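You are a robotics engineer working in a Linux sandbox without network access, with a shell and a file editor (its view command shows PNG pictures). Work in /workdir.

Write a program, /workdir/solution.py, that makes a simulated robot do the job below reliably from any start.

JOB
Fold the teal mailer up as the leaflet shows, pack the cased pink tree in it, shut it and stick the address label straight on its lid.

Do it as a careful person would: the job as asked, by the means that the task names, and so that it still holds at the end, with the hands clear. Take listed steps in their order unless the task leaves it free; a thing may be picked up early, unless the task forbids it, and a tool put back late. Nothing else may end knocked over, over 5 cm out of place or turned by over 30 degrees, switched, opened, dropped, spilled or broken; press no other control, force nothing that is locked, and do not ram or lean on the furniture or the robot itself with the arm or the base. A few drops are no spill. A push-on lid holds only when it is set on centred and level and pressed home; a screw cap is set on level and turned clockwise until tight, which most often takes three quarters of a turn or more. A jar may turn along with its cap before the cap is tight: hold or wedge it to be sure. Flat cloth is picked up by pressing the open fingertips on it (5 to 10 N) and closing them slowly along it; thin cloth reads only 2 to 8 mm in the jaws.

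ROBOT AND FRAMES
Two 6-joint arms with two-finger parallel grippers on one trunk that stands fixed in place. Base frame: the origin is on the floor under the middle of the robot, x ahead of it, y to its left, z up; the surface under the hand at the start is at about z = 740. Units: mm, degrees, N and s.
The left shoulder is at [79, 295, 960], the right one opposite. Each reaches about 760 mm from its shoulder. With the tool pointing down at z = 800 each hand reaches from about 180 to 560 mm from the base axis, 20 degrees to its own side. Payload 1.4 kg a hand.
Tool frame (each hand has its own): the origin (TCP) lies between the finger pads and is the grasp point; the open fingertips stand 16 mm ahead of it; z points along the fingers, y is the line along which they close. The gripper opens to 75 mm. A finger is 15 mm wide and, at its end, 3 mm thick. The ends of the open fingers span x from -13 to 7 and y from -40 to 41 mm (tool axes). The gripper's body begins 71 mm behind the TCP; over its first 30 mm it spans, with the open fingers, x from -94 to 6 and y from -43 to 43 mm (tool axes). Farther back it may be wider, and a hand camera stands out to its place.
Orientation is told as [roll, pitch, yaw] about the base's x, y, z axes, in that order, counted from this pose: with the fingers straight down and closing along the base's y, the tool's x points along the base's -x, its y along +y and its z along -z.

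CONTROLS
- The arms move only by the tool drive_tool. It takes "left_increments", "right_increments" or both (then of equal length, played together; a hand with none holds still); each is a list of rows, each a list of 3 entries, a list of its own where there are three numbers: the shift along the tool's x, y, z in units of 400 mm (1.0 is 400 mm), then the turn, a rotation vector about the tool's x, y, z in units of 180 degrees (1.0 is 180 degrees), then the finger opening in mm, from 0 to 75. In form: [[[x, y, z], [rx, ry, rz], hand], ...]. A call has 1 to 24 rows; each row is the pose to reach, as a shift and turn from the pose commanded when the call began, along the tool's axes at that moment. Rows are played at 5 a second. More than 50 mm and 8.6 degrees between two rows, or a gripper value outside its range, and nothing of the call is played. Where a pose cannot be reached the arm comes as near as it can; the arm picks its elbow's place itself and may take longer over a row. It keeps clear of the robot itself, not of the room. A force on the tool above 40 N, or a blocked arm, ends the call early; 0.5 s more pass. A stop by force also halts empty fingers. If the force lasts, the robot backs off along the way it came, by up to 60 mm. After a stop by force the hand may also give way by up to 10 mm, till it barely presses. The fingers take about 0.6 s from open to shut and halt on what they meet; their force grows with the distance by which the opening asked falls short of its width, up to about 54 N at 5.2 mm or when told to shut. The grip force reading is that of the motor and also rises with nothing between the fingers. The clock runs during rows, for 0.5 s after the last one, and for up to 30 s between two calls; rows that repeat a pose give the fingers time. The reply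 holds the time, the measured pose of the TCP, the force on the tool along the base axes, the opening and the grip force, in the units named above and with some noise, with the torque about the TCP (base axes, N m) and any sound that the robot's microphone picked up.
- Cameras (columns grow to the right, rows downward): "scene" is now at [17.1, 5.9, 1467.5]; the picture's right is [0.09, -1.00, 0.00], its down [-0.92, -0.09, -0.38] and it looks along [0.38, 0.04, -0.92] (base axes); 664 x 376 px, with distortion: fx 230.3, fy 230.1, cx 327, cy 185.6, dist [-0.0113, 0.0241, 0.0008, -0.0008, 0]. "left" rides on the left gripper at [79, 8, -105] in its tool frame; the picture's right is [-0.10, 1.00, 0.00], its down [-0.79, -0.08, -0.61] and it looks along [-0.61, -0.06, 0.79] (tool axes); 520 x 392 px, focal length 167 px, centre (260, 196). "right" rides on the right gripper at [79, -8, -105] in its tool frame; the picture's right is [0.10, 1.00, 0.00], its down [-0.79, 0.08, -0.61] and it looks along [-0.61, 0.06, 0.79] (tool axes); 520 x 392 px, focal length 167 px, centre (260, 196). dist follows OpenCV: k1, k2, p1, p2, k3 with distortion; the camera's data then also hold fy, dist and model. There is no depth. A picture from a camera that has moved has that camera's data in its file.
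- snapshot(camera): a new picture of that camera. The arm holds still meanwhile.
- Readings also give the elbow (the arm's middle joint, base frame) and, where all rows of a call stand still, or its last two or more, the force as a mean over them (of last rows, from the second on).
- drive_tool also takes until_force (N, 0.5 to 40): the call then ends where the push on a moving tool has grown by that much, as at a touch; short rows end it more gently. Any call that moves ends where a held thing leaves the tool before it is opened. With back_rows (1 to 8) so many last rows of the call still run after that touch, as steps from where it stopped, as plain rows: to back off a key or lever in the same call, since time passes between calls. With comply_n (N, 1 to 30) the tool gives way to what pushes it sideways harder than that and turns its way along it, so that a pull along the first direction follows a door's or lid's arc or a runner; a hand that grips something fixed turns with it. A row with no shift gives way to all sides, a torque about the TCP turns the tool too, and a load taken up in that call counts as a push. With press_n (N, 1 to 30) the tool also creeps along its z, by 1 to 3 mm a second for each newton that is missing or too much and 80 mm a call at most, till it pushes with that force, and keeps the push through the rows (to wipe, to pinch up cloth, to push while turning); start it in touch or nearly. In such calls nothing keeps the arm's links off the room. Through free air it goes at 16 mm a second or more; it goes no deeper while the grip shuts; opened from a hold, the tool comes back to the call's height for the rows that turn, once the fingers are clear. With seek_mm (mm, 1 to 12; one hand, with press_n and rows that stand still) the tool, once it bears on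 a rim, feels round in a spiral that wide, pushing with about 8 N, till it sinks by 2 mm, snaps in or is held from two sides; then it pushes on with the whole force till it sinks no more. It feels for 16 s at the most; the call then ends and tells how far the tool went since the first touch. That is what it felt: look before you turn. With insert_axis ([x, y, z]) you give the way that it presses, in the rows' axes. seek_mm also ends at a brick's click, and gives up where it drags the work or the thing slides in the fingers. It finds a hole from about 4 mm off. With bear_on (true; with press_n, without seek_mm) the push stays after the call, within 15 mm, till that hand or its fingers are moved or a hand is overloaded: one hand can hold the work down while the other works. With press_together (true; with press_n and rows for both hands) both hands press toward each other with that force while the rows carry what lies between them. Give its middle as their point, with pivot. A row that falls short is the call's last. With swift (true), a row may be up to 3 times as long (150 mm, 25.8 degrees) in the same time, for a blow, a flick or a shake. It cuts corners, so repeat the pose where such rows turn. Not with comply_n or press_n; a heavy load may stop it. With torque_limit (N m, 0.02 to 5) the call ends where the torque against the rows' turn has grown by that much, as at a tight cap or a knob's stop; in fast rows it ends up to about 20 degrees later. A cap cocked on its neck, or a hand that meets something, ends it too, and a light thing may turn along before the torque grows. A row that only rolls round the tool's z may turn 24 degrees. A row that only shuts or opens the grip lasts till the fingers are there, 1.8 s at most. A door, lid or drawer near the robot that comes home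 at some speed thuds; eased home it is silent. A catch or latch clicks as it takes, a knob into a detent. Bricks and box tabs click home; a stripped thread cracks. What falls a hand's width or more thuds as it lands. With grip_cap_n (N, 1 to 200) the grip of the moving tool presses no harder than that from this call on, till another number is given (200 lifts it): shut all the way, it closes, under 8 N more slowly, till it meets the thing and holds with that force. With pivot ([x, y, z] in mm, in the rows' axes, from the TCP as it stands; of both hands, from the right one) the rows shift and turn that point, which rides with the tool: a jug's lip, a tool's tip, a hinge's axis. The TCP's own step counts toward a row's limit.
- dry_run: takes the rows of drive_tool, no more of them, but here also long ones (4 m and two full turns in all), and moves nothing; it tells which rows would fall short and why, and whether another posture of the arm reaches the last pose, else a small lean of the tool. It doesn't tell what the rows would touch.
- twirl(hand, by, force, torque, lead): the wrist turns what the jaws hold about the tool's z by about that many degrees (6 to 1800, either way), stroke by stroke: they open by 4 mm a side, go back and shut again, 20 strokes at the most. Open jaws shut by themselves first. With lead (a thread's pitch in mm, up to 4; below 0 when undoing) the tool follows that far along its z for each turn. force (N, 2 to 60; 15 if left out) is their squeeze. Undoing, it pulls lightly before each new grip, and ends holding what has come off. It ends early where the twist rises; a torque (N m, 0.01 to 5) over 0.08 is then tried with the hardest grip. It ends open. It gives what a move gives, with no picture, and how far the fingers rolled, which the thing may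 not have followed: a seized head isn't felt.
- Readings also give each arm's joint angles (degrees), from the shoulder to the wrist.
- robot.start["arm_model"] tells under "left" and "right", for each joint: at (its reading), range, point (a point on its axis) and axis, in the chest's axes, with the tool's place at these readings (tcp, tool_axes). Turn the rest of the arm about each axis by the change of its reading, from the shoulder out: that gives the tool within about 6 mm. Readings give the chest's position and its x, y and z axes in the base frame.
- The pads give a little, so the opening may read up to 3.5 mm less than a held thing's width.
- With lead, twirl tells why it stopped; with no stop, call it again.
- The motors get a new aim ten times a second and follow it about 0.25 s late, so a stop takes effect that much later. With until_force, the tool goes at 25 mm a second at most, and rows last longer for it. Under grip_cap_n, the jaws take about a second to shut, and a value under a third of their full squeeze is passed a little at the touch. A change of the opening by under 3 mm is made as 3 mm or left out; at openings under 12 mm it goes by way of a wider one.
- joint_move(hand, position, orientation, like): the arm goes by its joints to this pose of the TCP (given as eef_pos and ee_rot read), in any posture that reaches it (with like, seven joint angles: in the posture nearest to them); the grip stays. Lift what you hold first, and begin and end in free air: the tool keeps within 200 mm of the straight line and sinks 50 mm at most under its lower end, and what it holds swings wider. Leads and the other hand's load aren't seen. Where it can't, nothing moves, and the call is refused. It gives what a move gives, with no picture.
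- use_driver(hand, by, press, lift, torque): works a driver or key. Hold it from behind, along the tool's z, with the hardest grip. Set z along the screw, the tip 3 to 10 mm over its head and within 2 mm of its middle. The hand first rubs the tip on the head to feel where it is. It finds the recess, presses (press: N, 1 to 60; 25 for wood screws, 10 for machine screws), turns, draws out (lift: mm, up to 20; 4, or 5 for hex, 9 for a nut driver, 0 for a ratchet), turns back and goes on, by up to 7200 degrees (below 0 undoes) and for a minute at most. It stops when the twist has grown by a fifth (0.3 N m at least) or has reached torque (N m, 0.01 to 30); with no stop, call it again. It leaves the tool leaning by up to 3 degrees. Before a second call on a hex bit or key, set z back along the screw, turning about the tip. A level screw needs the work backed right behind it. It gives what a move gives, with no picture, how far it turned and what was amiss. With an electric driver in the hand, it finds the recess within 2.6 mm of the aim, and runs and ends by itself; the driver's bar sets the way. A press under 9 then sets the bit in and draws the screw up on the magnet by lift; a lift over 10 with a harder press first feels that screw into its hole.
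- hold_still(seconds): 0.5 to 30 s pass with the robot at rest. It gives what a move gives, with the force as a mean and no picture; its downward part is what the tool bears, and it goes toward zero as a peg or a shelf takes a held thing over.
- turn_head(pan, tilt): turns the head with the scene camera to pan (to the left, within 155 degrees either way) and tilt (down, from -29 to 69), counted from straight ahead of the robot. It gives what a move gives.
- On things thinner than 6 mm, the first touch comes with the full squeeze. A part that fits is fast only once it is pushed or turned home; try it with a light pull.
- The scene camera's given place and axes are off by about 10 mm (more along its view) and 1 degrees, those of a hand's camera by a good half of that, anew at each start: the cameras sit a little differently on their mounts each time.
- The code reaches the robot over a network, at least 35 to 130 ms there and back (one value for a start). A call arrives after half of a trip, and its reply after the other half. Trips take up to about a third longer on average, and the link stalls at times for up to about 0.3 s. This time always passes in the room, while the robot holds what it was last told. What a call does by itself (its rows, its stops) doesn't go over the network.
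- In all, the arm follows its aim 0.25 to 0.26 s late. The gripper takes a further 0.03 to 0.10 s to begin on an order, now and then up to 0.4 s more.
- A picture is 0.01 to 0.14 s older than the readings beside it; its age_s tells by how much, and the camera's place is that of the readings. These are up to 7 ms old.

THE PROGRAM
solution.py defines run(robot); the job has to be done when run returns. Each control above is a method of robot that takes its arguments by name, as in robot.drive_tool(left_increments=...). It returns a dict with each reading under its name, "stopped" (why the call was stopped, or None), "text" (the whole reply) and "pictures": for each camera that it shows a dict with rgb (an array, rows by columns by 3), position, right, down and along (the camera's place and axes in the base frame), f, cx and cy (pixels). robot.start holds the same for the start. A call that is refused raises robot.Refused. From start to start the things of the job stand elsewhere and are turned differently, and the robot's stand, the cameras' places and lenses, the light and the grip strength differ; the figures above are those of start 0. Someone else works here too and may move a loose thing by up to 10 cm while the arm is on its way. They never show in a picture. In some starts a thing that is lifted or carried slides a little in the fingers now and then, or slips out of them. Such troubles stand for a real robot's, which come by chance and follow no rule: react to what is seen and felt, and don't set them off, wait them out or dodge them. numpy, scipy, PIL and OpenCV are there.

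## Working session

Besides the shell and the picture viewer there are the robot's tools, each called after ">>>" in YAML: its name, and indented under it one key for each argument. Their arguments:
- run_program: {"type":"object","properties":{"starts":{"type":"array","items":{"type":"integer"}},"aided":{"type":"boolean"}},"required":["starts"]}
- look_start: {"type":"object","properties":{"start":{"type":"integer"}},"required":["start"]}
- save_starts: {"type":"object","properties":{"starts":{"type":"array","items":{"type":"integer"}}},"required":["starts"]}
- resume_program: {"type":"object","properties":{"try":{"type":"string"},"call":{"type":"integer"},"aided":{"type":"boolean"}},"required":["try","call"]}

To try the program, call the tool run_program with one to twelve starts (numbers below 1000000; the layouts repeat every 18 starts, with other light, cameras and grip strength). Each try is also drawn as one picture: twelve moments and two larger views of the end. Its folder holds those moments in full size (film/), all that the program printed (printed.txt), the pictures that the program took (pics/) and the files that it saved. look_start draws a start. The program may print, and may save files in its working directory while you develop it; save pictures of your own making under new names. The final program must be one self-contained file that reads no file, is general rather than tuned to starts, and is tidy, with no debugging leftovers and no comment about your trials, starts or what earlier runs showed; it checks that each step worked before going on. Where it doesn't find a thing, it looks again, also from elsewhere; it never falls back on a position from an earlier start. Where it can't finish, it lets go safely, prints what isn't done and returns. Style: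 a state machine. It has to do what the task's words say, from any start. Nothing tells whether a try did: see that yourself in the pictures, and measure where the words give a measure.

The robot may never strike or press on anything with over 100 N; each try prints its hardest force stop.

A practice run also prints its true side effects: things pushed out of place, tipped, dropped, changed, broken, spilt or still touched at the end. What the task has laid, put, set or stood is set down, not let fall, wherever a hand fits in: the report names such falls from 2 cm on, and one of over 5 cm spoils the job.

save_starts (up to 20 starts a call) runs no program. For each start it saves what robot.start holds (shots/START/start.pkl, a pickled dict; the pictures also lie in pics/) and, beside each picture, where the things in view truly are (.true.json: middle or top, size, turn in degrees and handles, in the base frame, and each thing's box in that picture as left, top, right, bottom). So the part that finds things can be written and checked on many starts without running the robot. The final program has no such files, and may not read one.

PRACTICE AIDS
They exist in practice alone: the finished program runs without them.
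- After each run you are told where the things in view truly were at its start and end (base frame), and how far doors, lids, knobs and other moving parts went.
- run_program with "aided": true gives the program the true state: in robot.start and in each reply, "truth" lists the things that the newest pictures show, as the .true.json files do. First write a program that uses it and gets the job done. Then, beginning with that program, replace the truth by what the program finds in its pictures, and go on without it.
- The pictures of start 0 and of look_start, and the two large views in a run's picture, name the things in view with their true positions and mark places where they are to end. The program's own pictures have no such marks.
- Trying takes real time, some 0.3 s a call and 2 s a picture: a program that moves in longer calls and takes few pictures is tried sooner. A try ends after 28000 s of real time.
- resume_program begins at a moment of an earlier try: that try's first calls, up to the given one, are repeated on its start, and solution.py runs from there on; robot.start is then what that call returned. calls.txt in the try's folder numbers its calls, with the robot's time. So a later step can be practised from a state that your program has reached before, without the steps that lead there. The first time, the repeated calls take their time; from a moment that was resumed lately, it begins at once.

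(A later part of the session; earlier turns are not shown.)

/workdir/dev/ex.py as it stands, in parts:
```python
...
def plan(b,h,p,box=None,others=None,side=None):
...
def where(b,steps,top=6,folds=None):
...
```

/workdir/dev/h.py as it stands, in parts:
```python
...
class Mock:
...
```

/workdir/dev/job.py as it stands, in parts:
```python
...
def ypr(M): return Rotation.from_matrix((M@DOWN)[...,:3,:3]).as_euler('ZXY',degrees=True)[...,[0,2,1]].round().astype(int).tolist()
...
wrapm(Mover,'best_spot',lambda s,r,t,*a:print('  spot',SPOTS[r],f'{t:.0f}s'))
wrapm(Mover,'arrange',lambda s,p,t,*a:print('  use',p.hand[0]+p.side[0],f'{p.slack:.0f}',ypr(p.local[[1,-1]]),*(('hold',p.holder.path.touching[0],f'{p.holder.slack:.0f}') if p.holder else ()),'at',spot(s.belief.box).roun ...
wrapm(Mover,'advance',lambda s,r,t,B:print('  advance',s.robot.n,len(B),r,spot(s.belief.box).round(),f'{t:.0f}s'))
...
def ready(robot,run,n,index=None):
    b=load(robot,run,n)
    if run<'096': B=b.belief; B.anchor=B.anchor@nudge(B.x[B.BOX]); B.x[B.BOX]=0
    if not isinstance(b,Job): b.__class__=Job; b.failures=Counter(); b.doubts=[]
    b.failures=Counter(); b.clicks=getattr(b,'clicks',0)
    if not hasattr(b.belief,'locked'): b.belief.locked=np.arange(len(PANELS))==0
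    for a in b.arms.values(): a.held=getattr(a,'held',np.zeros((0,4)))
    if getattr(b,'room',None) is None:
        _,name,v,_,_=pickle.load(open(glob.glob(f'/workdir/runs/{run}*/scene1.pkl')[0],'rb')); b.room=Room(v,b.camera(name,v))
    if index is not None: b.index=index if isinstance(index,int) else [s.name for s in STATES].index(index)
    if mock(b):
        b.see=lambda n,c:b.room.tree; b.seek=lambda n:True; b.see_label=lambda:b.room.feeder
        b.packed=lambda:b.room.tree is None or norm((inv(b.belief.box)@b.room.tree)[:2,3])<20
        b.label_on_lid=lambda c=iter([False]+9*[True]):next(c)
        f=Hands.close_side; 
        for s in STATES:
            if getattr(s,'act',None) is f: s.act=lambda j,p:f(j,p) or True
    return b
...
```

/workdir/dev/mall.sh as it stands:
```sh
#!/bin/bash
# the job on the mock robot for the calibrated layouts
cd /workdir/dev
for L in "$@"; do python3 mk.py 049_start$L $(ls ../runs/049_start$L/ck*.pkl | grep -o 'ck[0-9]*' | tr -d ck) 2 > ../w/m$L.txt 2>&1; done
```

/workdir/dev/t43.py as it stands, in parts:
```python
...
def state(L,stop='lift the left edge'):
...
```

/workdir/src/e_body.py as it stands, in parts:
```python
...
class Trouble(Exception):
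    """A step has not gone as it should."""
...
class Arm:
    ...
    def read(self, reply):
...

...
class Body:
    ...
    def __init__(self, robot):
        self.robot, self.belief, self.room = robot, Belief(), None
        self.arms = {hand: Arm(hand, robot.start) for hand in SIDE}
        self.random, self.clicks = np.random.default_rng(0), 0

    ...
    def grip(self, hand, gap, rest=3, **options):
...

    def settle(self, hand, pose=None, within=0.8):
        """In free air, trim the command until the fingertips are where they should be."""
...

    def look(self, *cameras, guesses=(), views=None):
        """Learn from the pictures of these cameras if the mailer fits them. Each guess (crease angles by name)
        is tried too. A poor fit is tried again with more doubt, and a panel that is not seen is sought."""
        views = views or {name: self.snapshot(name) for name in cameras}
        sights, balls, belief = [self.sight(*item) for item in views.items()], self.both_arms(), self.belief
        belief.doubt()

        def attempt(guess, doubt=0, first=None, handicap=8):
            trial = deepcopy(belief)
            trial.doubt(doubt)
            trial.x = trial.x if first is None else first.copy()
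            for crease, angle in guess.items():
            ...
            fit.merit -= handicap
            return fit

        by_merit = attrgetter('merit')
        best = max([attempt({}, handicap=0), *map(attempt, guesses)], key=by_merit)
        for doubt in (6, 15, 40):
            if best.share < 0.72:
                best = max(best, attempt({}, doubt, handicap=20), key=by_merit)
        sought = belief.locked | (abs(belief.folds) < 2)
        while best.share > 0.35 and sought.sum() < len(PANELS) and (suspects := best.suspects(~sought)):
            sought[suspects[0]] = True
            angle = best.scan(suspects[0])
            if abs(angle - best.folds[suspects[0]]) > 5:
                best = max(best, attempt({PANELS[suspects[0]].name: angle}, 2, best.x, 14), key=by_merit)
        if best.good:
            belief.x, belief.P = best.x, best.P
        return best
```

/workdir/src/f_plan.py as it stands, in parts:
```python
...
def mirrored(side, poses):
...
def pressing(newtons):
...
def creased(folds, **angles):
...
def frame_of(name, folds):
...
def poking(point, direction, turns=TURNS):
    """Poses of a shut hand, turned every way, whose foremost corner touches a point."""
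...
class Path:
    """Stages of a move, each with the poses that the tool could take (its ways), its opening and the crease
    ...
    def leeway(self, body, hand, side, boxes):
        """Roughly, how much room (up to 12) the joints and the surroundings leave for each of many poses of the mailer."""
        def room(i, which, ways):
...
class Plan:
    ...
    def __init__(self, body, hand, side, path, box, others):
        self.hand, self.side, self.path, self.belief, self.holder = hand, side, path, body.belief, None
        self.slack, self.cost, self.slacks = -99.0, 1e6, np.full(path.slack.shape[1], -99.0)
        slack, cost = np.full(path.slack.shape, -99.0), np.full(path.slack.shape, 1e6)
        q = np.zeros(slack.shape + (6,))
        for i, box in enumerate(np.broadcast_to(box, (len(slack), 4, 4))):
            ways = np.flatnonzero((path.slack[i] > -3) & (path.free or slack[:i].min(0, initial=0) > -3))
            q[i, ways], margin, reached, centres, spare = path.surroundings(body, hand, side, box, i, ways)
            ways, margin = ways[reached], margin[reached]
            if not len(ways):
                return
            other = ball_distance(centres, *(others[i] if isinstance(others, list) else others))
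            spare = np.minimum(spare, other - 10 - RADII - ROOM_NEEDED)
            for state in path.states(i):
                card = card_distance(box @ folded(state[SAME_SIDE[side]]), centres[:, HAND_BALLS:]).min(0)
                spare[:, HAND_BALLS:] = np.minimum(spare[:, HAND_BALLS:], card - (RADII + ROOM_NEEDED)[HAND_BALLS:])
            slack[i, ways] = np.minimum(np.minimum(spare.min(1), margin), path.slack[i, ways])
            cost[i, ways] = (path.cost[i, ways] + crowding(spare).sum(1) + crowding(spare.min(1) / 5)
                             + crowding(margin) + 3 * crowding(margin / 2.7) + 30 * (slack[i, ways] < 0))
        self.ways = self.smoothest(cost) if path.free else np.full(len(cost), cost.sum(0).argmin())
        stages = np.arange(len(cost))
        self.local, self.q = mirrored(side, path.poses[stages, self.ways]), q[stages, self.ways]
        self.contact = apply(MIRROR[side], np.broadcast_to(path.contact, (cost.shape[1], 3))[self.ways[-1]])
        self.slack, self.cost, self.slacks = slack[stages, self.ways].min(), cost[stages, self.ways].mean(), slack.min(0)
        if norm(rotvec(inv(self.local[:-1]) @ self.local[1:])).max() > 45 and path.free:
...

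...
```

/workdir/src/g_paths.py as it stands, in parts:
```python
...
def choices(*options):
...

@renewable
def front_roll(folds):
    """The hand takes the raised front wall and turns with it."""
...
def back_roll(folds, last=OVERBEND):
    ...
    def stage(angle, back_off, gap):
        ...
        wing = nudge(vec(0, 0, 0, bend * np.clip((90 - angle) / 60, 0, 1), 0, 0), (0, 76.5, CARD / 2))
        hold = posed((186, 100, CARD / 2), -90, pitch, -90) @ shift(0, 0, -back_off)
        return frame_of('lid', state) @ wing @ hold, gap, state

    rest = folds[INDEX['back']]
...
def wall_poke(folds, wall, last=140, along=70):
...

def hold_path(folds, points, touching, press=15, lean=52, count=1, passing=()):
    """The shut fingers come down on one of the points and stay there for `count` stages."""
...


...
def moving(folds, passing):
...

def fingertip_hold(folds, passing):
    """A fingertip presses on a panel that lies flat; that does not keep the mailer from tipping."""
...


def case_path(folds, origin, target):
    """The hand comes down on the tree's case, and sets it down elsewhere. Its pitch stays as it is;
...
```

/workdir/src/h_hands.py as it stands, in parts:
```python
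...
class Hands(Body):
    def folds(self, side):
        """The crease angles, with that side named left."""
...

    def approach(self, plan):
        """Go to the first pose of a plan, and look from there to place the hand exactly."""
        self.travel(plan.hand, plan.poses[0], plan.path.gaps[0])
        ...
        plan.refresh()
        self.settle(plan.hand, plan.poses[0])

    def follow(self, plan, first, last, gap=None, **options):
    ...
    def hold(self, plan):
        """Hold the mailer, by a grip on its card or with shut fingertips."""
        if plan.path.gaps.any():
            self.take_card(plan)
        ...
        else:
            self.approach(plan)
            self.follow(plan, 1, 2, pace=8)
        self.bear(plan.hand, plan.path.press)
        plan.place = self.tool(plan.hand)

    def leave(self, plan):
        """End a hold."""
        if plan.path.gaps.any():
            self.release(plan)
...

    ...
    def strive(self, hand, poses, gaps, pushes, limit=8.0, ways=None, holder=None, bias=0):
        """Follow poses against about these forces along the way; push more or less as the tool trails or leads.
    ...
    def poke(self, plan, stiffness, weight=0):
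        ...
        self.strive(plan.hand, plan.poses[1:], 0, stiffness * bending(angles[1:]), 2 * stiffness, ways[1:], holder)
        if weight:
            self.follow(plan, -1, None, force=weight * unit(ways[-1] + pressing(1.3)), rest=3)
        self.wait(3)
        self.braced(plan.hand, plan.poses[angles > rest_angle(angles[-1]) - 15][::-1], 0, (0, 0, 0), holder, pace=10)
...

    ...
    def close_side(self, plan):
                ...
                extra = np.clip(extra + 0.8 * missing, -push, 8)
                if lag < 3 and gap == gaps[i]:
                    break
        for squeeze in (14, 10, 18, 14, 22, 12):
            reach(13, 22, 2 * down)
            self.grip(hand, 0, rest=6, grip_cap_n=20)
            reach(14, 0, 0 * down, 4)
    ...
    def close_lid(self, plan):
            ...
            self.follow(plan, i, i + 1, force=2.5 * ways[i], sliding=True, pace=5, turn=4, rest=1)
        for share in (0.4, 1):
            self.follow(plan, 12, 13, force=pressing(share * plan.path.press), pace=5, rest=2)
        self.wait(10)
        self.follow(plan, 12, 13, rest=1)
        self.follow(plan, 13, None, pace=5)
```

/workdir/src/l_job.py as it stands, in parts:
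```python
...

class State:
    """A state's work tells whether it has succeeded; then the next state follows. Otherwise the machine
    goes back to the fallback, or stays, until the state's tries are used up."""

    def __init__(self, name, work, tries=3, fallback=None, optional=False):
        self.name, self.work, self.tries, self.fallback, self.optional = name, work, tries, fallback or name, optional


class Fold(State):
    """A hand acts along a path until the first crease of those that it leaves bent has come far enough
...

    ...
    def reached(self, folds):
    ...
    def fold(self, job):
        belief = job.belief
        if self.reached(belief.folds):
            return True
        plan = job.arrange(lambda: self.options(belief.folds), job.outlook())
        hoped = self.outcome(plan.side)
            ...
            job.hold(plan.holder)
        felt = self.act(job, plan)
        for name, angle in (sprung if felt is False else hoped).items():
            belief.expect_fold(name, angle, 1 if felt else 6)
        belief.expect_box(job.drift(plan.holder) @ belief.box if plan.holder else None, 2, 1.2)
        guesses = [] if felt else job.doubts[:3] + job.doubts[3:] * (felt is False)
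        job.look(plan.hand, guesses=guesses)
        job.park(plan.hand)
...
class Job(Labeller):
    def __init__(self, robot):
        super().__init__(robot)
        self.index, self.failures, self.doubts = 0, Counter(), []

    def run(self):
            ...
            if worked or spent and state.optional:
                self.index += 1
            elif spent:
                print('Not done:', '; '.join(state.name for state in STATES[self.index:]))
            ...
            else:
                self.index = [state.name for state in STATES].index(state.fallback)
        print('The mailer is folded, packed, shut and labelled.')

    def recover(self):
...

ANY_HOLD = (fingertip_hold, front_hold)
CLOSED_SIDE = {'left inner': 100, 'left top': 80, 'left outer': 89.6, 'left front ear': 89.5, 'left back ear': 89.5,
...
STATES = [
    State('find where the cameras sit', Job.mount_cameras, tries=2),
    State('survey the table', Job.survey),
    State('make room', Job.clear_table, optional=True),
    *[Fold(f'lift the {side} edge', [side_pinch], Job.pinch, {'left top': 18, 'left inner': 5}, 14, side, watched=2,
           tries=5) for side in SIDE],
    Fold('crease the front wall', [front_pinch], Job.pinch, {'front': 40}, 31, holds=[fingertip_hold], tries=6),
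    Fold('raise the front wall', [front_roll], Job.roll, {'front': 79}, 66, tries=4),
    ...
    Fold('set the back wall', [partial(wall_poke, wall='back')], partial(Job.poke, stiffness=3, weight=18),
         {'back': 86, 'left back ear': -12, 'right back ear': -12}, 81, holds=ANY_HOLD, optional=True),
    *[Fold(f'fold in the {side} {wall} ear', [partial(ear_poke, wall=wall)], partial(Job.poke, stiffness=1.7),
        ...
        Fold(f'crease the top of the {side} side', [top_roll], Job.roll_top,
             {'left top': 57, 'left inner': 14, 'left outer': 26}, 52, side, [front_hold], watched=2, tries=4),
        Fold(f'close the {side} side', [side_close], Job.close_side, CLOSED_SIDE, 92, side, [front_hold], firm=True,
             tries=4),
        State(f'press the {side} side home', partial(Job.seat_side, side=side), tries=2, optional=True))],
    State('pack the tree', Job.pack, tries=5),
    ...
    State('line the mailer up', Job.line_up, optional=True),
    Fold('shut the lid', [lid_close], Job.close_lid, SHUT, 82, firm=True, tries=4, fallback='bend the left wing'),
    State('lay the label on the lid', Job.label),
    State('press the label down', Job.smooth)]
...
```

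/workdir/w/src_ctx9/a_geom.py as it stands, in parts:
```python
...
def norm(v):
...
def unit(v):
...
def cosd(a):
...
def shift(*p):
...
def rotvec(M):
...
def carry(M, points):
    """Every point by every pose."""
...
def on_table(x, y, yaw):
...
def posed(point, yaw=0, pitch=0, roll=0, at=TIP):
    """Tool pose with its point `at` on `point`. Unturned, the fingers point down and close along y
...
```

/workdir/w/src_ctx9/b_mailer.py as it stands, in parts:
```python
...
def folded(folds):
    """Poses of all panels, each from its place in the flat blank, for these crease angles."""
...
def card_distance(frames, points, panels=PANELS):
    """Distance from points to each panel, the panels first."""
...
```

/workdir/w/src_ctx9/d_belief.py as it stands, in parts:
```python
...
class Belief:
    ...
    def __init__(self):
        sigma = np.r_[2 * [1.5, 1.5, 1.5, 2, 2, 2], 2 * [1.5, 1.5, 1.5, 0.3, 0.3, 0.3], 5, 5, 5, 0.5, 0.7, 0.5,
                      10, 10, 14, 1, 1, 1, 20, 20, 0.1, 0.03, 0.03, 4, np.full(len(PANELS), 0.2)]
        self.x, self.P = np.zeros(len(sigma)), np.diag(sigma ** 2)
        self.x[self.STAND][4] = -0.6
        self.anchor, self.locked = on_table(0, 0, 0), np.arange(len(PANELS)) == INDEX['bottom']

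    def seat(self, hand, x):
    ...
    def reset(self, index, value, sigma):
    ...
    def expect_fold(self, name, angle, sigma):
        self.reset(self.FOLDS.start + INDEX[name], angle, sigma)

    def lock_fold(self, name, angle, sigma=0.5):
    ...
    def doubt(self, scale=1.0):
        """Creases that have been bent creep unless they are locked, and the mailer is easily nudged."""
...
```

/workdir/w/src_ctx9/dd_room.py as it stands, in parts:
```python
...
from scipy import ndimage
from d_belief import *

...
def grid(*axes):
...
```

```bash
cd /workdir; cat > dev/ed.py <<'E'
def sub(f,a,b,n=1):
    p=f'/workdir/src/{f}.py'; s=open(p).read()
    assert s.count(a)>=1,(f,a)
    if n==1: assert s.count(a)==1,(f,a,s.count(a))
    open(p,'w').write(s.replace(a,b))
def between(f,a,b,new):
    p=f'/workdir/src/{f}.py'; s=open(p).read(); i=s.index(a); j=s.index(b,i) if b else len(s)
    open(p,'w').write(s[:i]+new+s[j:])
E
cd dev; python3 - <<'E'
from ed import *
# approach the wing along its plane
sub('g_paths','''        hold = posed((186, 100, CARD / 2), -90, pitch, -90) @ shift(0, 0, -back_off)
        return frame_of('lid', state) @ wing @ hold, gap, state
''','''        hold = posed((186, 100, CARD / 2), -90, pitch, -90)
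        return frame_of('lid', state) @ shift(-back_off * hold[:, :3, 2]) @ wing @ hold, gap, state
''')
between('g_paths','def hold_path','@renewable\ndef handle_path','''def hold_path(folds, points, touching, press, lean=52, count=1, passing=(), gap=0):
    """The fingertips come down on one of the points and stay there for `count` stages."""
    turns = posed((0, 0, 0), *choices(range(0, 360, 15), range(-50, 51, 10)), at=np.zeros(3)) if gap else TURNS[::3]
    turns = turns[turns[:, 2, 2] < -cosd(lean)]
    poses = np.concatenate([poking(np.array(point), np.array([0, 0, -1.0]), turns) for point in points])
    if gap:
        tips = carry(poses, TIP + grid([0], (-gap / 2 - 6, gap / 2 + 6), [0])) * (1, 1, 0)
        poses = poses[card_distance(folded(folds), tips, [PANELS[INDEX[name]] for name in touching]).min(0).max(1) < 1]
    return Path([(shift(0, 0, 12) @ poses, gap, folds)] + count * [(poses, gap, folds)], touching, press=press,
                passing=passing)


''')
between('g_paths','def fingertip_hold','def case_path','''def fingertip_hold(folds, passing, gap=0, press=15):
    """Fingertips press on a panel that lies flat. Only spread ones keep the mailer from turning."""
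    points, moves = [(0, -45, CARD), (0, 45, CARD)], moving(folds, passing)
    for side, s in SIDE.items():
        if folds[INDEX[f'{side} outer']] < 8 and not moves[INDEX[f'{side} inner']]:
            points += [(x, y * s, CARD) for x, y in ((-20, 115), (20, 115), (0, 112), (0, 132))]
    touching = [p.name for p, m, angle in zip(PANELS, moves, folds)
                if not m and angle < 8 and p.name.endswith(('bottom', 'outer'))]
    return hold_path(folds, points, touching, press, passing=passing, gap=gap)


''')
sub('h_hands','''        """Hold the mailer, by a grip on its card or with shut fingertips."""
        if plan.path.gaps.any():''','''        """Hold the mailer, by a grip on its card or with the fingertips."""
        if np.ptp(plan.path.gaps):''')
sub('h_hands','''        """End a hold."""
        if plan.path.gaps.any():''','''        """End a hold."""
        if np.ptp(plan.path.gaps):''')
sub('h_hands','''    def approach(self, plan):
        """Go to the first pose of a plan, and look from there to place the hand exactly."""''','''    def approach(self, plan, within=1.0):
        """Go to the first pose of a plan, and look from there to place the hand exactly."""''')
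sub('h_hands',"        self.settle(plan.hand, plan.poses[0])\n","        self.settle(plan.hand, plan.poses[0], within)\n")
sub('h_hands','''            self.approach(plan)
            self.follow(plan, 1, 2, pace=8)
        self.bear''','''            self.approach(plan, 4)
            self.follow(plan, 1, 2, pace=8)
        self.bear''')
sub('h_hands','''        self.approach(plan)
        self.follow(plan, 1, 2, pace=10, rest=1)
        self.grip(plan.hand, 12''','''        self.approach(plan, 2)
        self.follow(plan, 1, 2, pace=10, rest=1)
        self.grip(plan.hand, 12''')
sub('h_hands','''        self.approach(plan)
        self.settle(hand, plan.poses[1])''','''        self.approach(plan, 9)
        self.settle(hand, plan.poses[1])''',3)
sub('h_hands','''        self.approach(plan)
        self.strive(plan.hand''','''        self.approach(plan, 2)
        self.strive(plan.hand''')
sub('h_hands','''        if weight:
            self.follow(plan, -1, None, force=weight * unit(ways[-1] + pressing(1.3)), rest=3)
''','''        for share in (0.4, 1):
            if weight and self.lag(plan.hand, pressing(1))[0] > -8:
                self.follow(plan, -1, None, force=share * weight * unit(ways[-1] + pressing(1.3)), rest=2)
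''')
sub('h_hands','''                if lag < 3 and gap == gaps[i]:
                    break
        for squeeze in (14, 10, 18, 14, 22, 12):''','''                if lag < 3 and gap == gaps[i]:
                    break
            if lag > 14:
                raise Trouble('the side is jammed')
        for squeeze in (14, 10, 18):''')
# tops are not told by sight
sub('d_belief','''        self.anchor, self.locked = on_table(0, 0, 0), np.arange(len(PANELS)) == INDEX['bottom']
''','''        self.anchor = on_table(0, 0, 0)
        self.locked = np.array([panel.name.endswith(('bottom', 'top')) for panel in PANELS])   # too narrow to be seen
''')
sub('d_belief','''        self.reset(self.FOLDS.start + INDEX[name], angle, sigma)
''','''        self.reset(self.FOLDS.start + INDEX[name], angle, 0.3 if name.endswith('top') else sigma)
''')
sub('d_belief',"np.full(len(PANELS), 0.2)]\n        for view","np.where(self.locked, 0.05, 0.2)]\n        for view") if False else None
sub('e_body','''    def look(self, *cameras, guesses=(), views=None):
        """Learn from the pictures of these cameras if the mailer fits them. Each guess (crease angles by name)
        is tried too. A poor fit is tried again with more doubt, and a panel that is not seen is sought."""''',
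'''    def look(self, *cameras, guesses=(), views=None):
        """Learn from the pictures of these cameras if the mailer fits them. Each guess (crease angles by name)
        is tried too. A poor fit is tried again with more doubt. A panel that is not seen is sought, if a guess
        names it or all cameras are looking."""''')
sub('e_body','''        sought = belief.locked | (abs(belief.folds) < 2)
''','''        named = np.array([len(views) > 2 or any(panel.name in guess for guess in guesses) for panel in PANELS])
        sought = belief.locked | (abs(belief.folds) < 2) | ~named
''')
# shun a way that went wrong
sub('e_body',"self.random, self.clicks = np.random.default_rng(0), 0","self.random, self.clicks, self.shunned = np.random.default_rng(0), 0, []")
sub('f_plan','''        self.ways = self.smoothest''','''        for pose in body.shunned:
            cost += 3 * np.exp(-(norm(rotvec(inv(pose) @ mirrored(side, path.poses[1]))) / 12) ** 2)
        self.ways = self.smoothest''')
between('l_job','class State:','class Fold(State)','''class State:
    """A state's work tells whether it has succeeded; then the next state follows. Otherwise the machine stays,
    or goes back to do the states named in `redo` once more, until the state's tries are used up."""

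    def __init__(self, name, work, tries=3, redo=(), optional=False):
        self.name, self.work, self.tries, self.redo, self.optional = name, work, tries, redo, optional


''')
sub('l_job','''        if self.reached(belief.folds):
            return True
''','''        if self.reached(belief.folds) and self.name not in job.redo:
            return True
        job.redo.discard(self.name)
''')
sub('l_job','''        felt = self.act(job, plan)
''','''        try:
            felt = self.act(job, plan)
        except Trouble:
            job.shunned.append(plan.local[1])
            raise
''')
sub('l_job',"self.index, self.failures, self.doubts = 0, Counter(), []","self.index, self.failures, self.doubts, self.redo = 0, Counter(), [], set()")
sub('l_job','''                self.index += 1
''','''                self.index, self.shunned = self.index + 1, []
''')
sub('l_job','''            else:
                self.index = [state.name for state in STATES].index(state.fallback)
''','''            elif state.redo:
                self.index, self.redo = [state.name for state in STATES].index(state.redo[0]), set(state.redo)
''')
sub('l_job',"ANY_HOLD = (fingertip_hold, front_hold)","""SPREAD_HOLD, FIRM_HOLD = partial(fingertip_hold, gap=64), partial(fingertip_hold, gap=64, press=20)
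ANY_HOLD = (SPREAD_HOLD, fingertip_hold, front_hold)""")
sub('l_job',"{'left top': 18, 'left inner': 5}, 14, side, watched=2,\n           tries=5) for side in SIDE],","{'left inner': 24}, 14, side, tries=5) for side in SIDE],")
sub('l_job',"holds=[fingertip_hold], tries=6)","holds=ANY_HOLD, tries=6)")
sub('l_job',"81, holds=ANY_HOLD, optional=True)","79, holds=[FIRM_HOLD], optional=True)")
sub('l_job',"{'left top': 57, 'left inner': 14, 'left outer': 26}, 52,","{'left top': 52, 'left inner': 20, 'left outer': 24}, 54,")
sub('l_job',"partial(Job.seat_side, side=side), tries=2, optional=True))],","partial(Job.seat_side, side=side), redo=[f'close the {side} side'],\n              optional=True))],")
sub('l_job',"tries=4, fallback='bend the left wing'),","tries=4,\n         redo=['bend the left wing', 'bend the right wing']),")
E
sed -i "s/b.failures=Counter(); b.clicks=getattr(b,'clicks',0)/b.failures=Counter(); b.clicks=getattr(b,'clicks',0); b.shunned=[]; b.redo=set()/; s/    for a in b.arms.values(): a.held=/    for s in SIDE: b.belief.locked[INDEX[s+' top']]=True\n    for a in b.arms.values(): a.held=/" job.py
sed -i "s/'hold',p.holder.path.touching\[0\],/'hold',p.holder.path.touching[0],int(p.holder.path.gaps[0]),/" job.py
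sed -i '2i export OMP_NUM_THREADS=1 OPENBLAS_NUM_THREADS=1' mall.sh
export OMP_NUM_THREADS=1 OPENBLAS_NUM_THREADS=1
cat > t53.py <<'E'
from job import *
f=creased(np.zeros(len(PANELS)),front=80,left_inner=24,right_inner=24)
for a in (40,45,50,55,62):
    p=wall_poke(creased(f,back=a),'back'); print(a,(p.slack>=0).sum(1),p.slack.max(1).round(1))
E
python3 t53.py; time (./mall.sh 0 & ./mall.sh 11; wait); cat ../w/m0.txt ../w/m11.txt | grep -v "MOCK clear" | cut -c1-150 | grep "use\|spot\|False\|TROUBLE\|MOCK\|Error\|File"
```

```text
40 [   0    0    8  149  439  808 1190 1499] [-0.6 -0.1  0.9  4.1  4.1  4.1  4.1  4.1]
45 [   0    0   28  194  487  851 1214 1499] [-0.8 -0.2  3.8  4.1  4.1  4.1  4.1  4.1]
50 [   3    0   80  357  747 1170 1499] [ 3.4 -0.1  4.   4.1  4.1  4.1  4.1]
55 [  33    0  126  419  796 1187 1499] [ 7.8 -0.1  4.1  4.1  4.1  4.1  4.1]
62 [  96   42  205  504  857 1221 1499] [17.4  3.8  4.1  4.1  4.1  4.1  4.1]
  spot [380.  40.  20.] 33s
  use ll 2 [[0, -1, -2], [0, -1, 47]] at [380.  40.  20.] 34s
  use rr 3 [[0, -35, 3], [0, -35, -47]] at [380.  40.  20.] 0s
  use ll 2 [[-90, -1, 3], [-90, -1, -47]] hold bottom 64 6 at [380.  40.  20.] 4s
142-170 [5] crease the front wall: False | front ?/24 | est 380 40 20 5s
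  use ll 2 [[-90, -17, 3], [-90, -17, -47]] hold bottom 64 6 at [380.  40.  20.] 4s
  use ll 16 [[-90, -25, 15], [-90, -25, 4]] at [380.  40.  20.] 0s
  use ll 2 [[-86, -1, -2], [-86, -1, 47]] hold bottom 64 5 at [380.  40.  20.] 4s
  use ll 13 [[-24, -12, -62], [-77, -69, -27]] hold bottom 64 3 at [379.  40.  20.] 22s
247-282 [8] raise the back wall: False | back ?/58 Lwing ?/5 | est 379 40 20 24s
  use ll 2 [[-83, -31, -29], [-89, -35, -1]] hold bottom 0 5 at [379.  40.  20.] 15s
317-317 [9] set the back wall: TROUBLE |  | est 379 40 20 7s
320-320 [9] set the back wall: TROUBLE |  | est 379 40 20 7s
323-323 [9] set the back wall: TROUBLE |  | est 379 40 20 7s
  use ll 3 [[-15, 10, -50], [45, 10, -50]] hold bottom 64 6 at [379.  40.  20.] 4s
  use ll 1 [[-105, -10, 30], [-135, -40, 30]] hold bottom 64 6 at [379.  39.  20.] 4s
  spot [400. -80. -30.] 12s
  use rr 3 [[15, 10, 50], [-15, -20, 50]] hold bottom 64 6 at [400. -80. -30.] 24s
  use rr 1 [[135, 20, -20], [150, -40, -40]] hold bottom 64 6 at [400. -80. -30.] 3s
  use rr 2 [[-45, 50, 10], [-45, 50, 10]] hold front 26 0 at [399. -80. -30.] 4s
443-468 [14] straighten the back wall: False | front ?/85 | est 399 -80 -30 4s
  use ll 1 [[0, -28, -58], [0, -28, 2]] hold front 26 6 at [399. -80. -30.] 0s
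  use ll 5 [[0, -40, -42], [0, -40, 0]] hold front 26 6 at [399. -80. -30.] 0s
  spot [400.  40.  10.] 6s
  use rr 2 [[0, -28, 58], [0, -28, -2]] hold front 26 4 at [400.  40.  10.] 7s
  use rr 5 [[0, -40, 42], [0, -40, 0]] hold front 26 4 at [400.  40.  10.] 0s
  spot [ 340. -160.   20.] 6s
  use ll 3 [[-90, -30, 0], [-90, -30, 0]] at [ 340. -160.   20.] 7s
  use rr 0 [[30, -20, 0], [30, -30, 0]] hold lid 34 5 at [ 340. -160.   20.] 2s
  use ll 3 [[15, 20, -60], [15, -20, -60]] hold tuck 30 2 at [ 340. -160.   20.] 1s
  use rr 0 [[-90, 50, 40], [-105, 40, 30]] hold tuck 30 11 at [ 340. -160.   20.] 1s
  spot [ 380. -140.   30.] 4s
  use ll 12 [[-90, -40, -21], [-90, -40, 1]] at [ 380. -140.   30.] 0s
  use ll 2 [[0, -10, -2], [0, -10, 47]] at [421. -27.   3.] 0s
  use rr 2 [[0, -1, 2], [0, -1, -47]] at [421. -27.   3.] 0s
  use ll 2 [[-90, -35, 2], [-90, -35, -47]] hold bottom 64 6 at [421. -27.   3.] 5s
97-125 [5] crease the front wall: False | front ?/24 | est 421 -27 3 5s
  use ll 2 [[-90, -35, 2], [-90, -35, -47]] hold bottom 64 6 at [421. -27.   3.] 4s
  use ll -0 [[-90, -45, 15], [-90, -45, 4]] at [420. -27.   3.] 0s
  use rr 2 [[86, -1, 2], [86, -1, -47]] hold bottom 64 6 at [420. -27.   3.] 5s
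  spot [420. -20.  30.] 4s
  use ll 0 [[-24, 3, -62], [-88, -60, -4]] hold bottom 0 7 at [420. -20.  30.] 69s
255-255 [9] set the back wall: TROUBLE |  | est 420 -20 30 6s
258-258 [9] set the back wall: TROUBLE |  | est 420 -20 30 6s
261-261 [9] set the back wall: TROUBLE |  | est 420 -20 30 5s
  use ll 3 [[-15, 10, -50], [0, -30, -50]] hold bottom 64 6 at [420. -20.  30.] 3s
  use ll 3 [[-135, 10, 30], [-150, -40, 40]] hold bottom 64 6 at [420. -20.  30.] 4s
  spot [400.   0. -10.] 11s
  use rr 1 [[15, 10, 40], [0, -30, 50]] hold bottom 64 6 at [400.   0. -10.] 22s
  use rr 1 [[135, 0, -30], [135, -40, -30]] hold bottom 64 6 at [400.   0. -10.] 4s
  use rr 2 [[-15, 30, 40], [-15, 30, 40]] hold front 26 7 at [399.   0. -10.] 4s
384-408 [14] straighten the back wall: False | front ?/85 | est 399 0 -10 9s
  use ll 1 [[0, -22, -58], [0, -22, 2]] hold front 26 4 at [399.   0. -10.] 0s
  use ll 13 [[0, -30, -42], [0, -30, 0]] hold front 26 4 at [399.   0. -10.] 0s
  spot [400.  20.  10.] 6s
  use rr 2 [[0, -28, 58], [0, -28, -2]] hold front 26 4 at [400.  20.  10.] 7s
  use rr 5 [[0, -40, 42], [0, -40, 0]] hold front 26 4 at [400.  20.  10.] 0s
616-616 [21] pack the tree: TROUBLE |  | est 399 20 10 1s
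619-619 [21] pack the tree: TROUBLE |  | est 399 20 10 1s
622-622 [21] pack the tree: TROUBLE |  | est 399 20 10 1s
625-625 [21] pack the tree: TROUBLE |  | est 399 20 10 1s
628-628 [21] pack the tree: TROUBLE |  | est 399 20 10 1s
real	3m17.695s
user	5m22.815s
sys	0m42.511s
```

```bash
cd /workdir/dev; export OMP_NUM_THREADS=1 OPENBLAS_NUM_THREADS=1
cat > t53.py <<'E'
from job import *
b=ready(Mock(),'049_start0',42,2)
f=creased(np.zeros(len(PANELS)),front=80,left_inner=24,right_inner=24,back=62)
p=wall_poke(f,'back'); passing=p.folds[1::2]
sp=np.flatnonzero((SPOTS[:,2]%20==0)&(abs(SPOTS[:,2])<=40)&(SPOTS[:,0]%40==0)&(SPOTS[:,1]%40==0)&(SPOTS[:,0]>=320)&(SPOTS[:,0]<=480)&(SPOTS[:,1]<200))
b.room.tree=None
W=p.leeway(b,'left','left',BOXES[sp]); print(len(sp),'worker ok',(W>1).sum())
for gap in (0,40,50,60):
  for pt in ((-25,115),(-25,128),(-25,138),(-15,138),(-35,120),(-45,115),(-40,138)):
    try: h=hold_path(f,[(*pt,CARD)],['bottom','left outer'],20,passing=passing,gap=gap)
    except Exception as e: print(gap,pt,'none'); continue
    L=h.leeway(b,'right','right',BOXES[sp]); k=h.slack[0]>=0
    print(gap,pt,h.slack.shape[1],k.sum(),h.slack.max().round(1),'spots',(L>1).sum(),((L>1)&(W>1)).sum(),ypr(h.poses[1,k][:4]) if k.any() else '')
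E
python3 t53.py
```

```text
225 worker ok 70
0 (-25, 115) 712 10 5.5 spots 125 39 [[-165, -30, 40], [-165, -20, 40], [-120, -40, 30], [-15, -30, -40]]
0 (-25, 128) 712 28 6.6 spots 159 56 [[-180, 0, 40], [-165, -40, 30], [-165, -30, 40], [-165, -20, 40]]
0 (-25, 138) 712 54 6.6 spots 182 57 [[180, -30, 30], [180, -20, 30], [-180, 0, 40], [180, 10, 30]]
0 (-15, 138) 712 58 6.6 spots 187 56 [[180, -40, 20], [180, -30, 30], [180, -20, 30], [-180, 0, 40]]
0 (-35, 120) 712 14 5.9 spots 143 53 [[-165, -30, 40], [-30, -40, -30], [-15, -30, -40], [-15, -20, -40]]
0 (-45, 115) 712 4 5.9 spots 103 37 [[-15, -20, -40], [0, -10, -40], [15, 0, -40], [90, 20, 20]]
0 (-40, 138) 712 53 6.6 spots 178 57 [[180, -30, 30], [180, -20, 30], [180, -10, 20], [-180, 0, 40]]
40 (-25, 115) 264 0 -6.6 spots 0 0 
40 (-25, 128) 130 0 -1.9 spots 0 0 
40 (-25, 138) 62 0 -0.4 spots 0 0 
40 (-15, 138) 62 2 1.7 spots 65 40 [[105, 20, 0], [120, 20, 0]]
40 (-35, 120) 194 0 -7.9 spots 0 0 
40 (-45, 115) 106 0 -6.0 spots 0 0 
40 (-40, 138) 8 0 -7.2 spots 0 0 
50 (-25, 115) 256 0 -7.0 spots 0 0 
50 (-25, 128) 106 0 -1.8 spots 0 0 
50 (-25, 138) 46 0 -0.5 spots 0 0 
50 (-15, 138) 46 1 1.6 spots 60 35 [[105, 20, 0]]
50 (-35, 120) 68 0 -8.8 spots 0 0 
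50 (-45, 115) 78 0 -6.0 spots 0 0 Traceback (most recent call last):
  File "/workdir/dev/t53.py", line 13, in <module>
    print(gap,pt,h.slack.shape[1],k.sum(),h.slack.max().round(1),'spots',(L>1).sum(),((L>1)&(W>1)).sum(),ypr(h.poses[1,k][:4]) if k.any() else '')
                                          ~~~~~~~~~~~^^
    return umr_maximum(a, axis, None, out, keepdims, initial, where)
ValueError: zero-size array to reduction operation maximum which has no identity
```

```bash
cd /workdir; ls; wc -l src/*; cat solution.py | head -30
```

```text
dev
pics
runs
shots
solution.py
src
start0
w
      0 src/__pycache__
    224 src/a_geom.py
    102 src/b_mailer.py
    301 src/c_sight.py
    103 src/d_belief.py
    188 src/dd_room.py
    349 src/e_body.py
    198 src/f_plan.py
    289 src/g_paths.py
    317 src/h_hands.py
      7 src/head.txt
    104 src/i_case.py
    187 src/j_mover.py
     82 src/k_label.py
    304 src/l_job.py
   2755 total
import sys; sys.path.insert(0,'/workdir/dev')
from job import runwc: src/__pycache__: Is a directory
```

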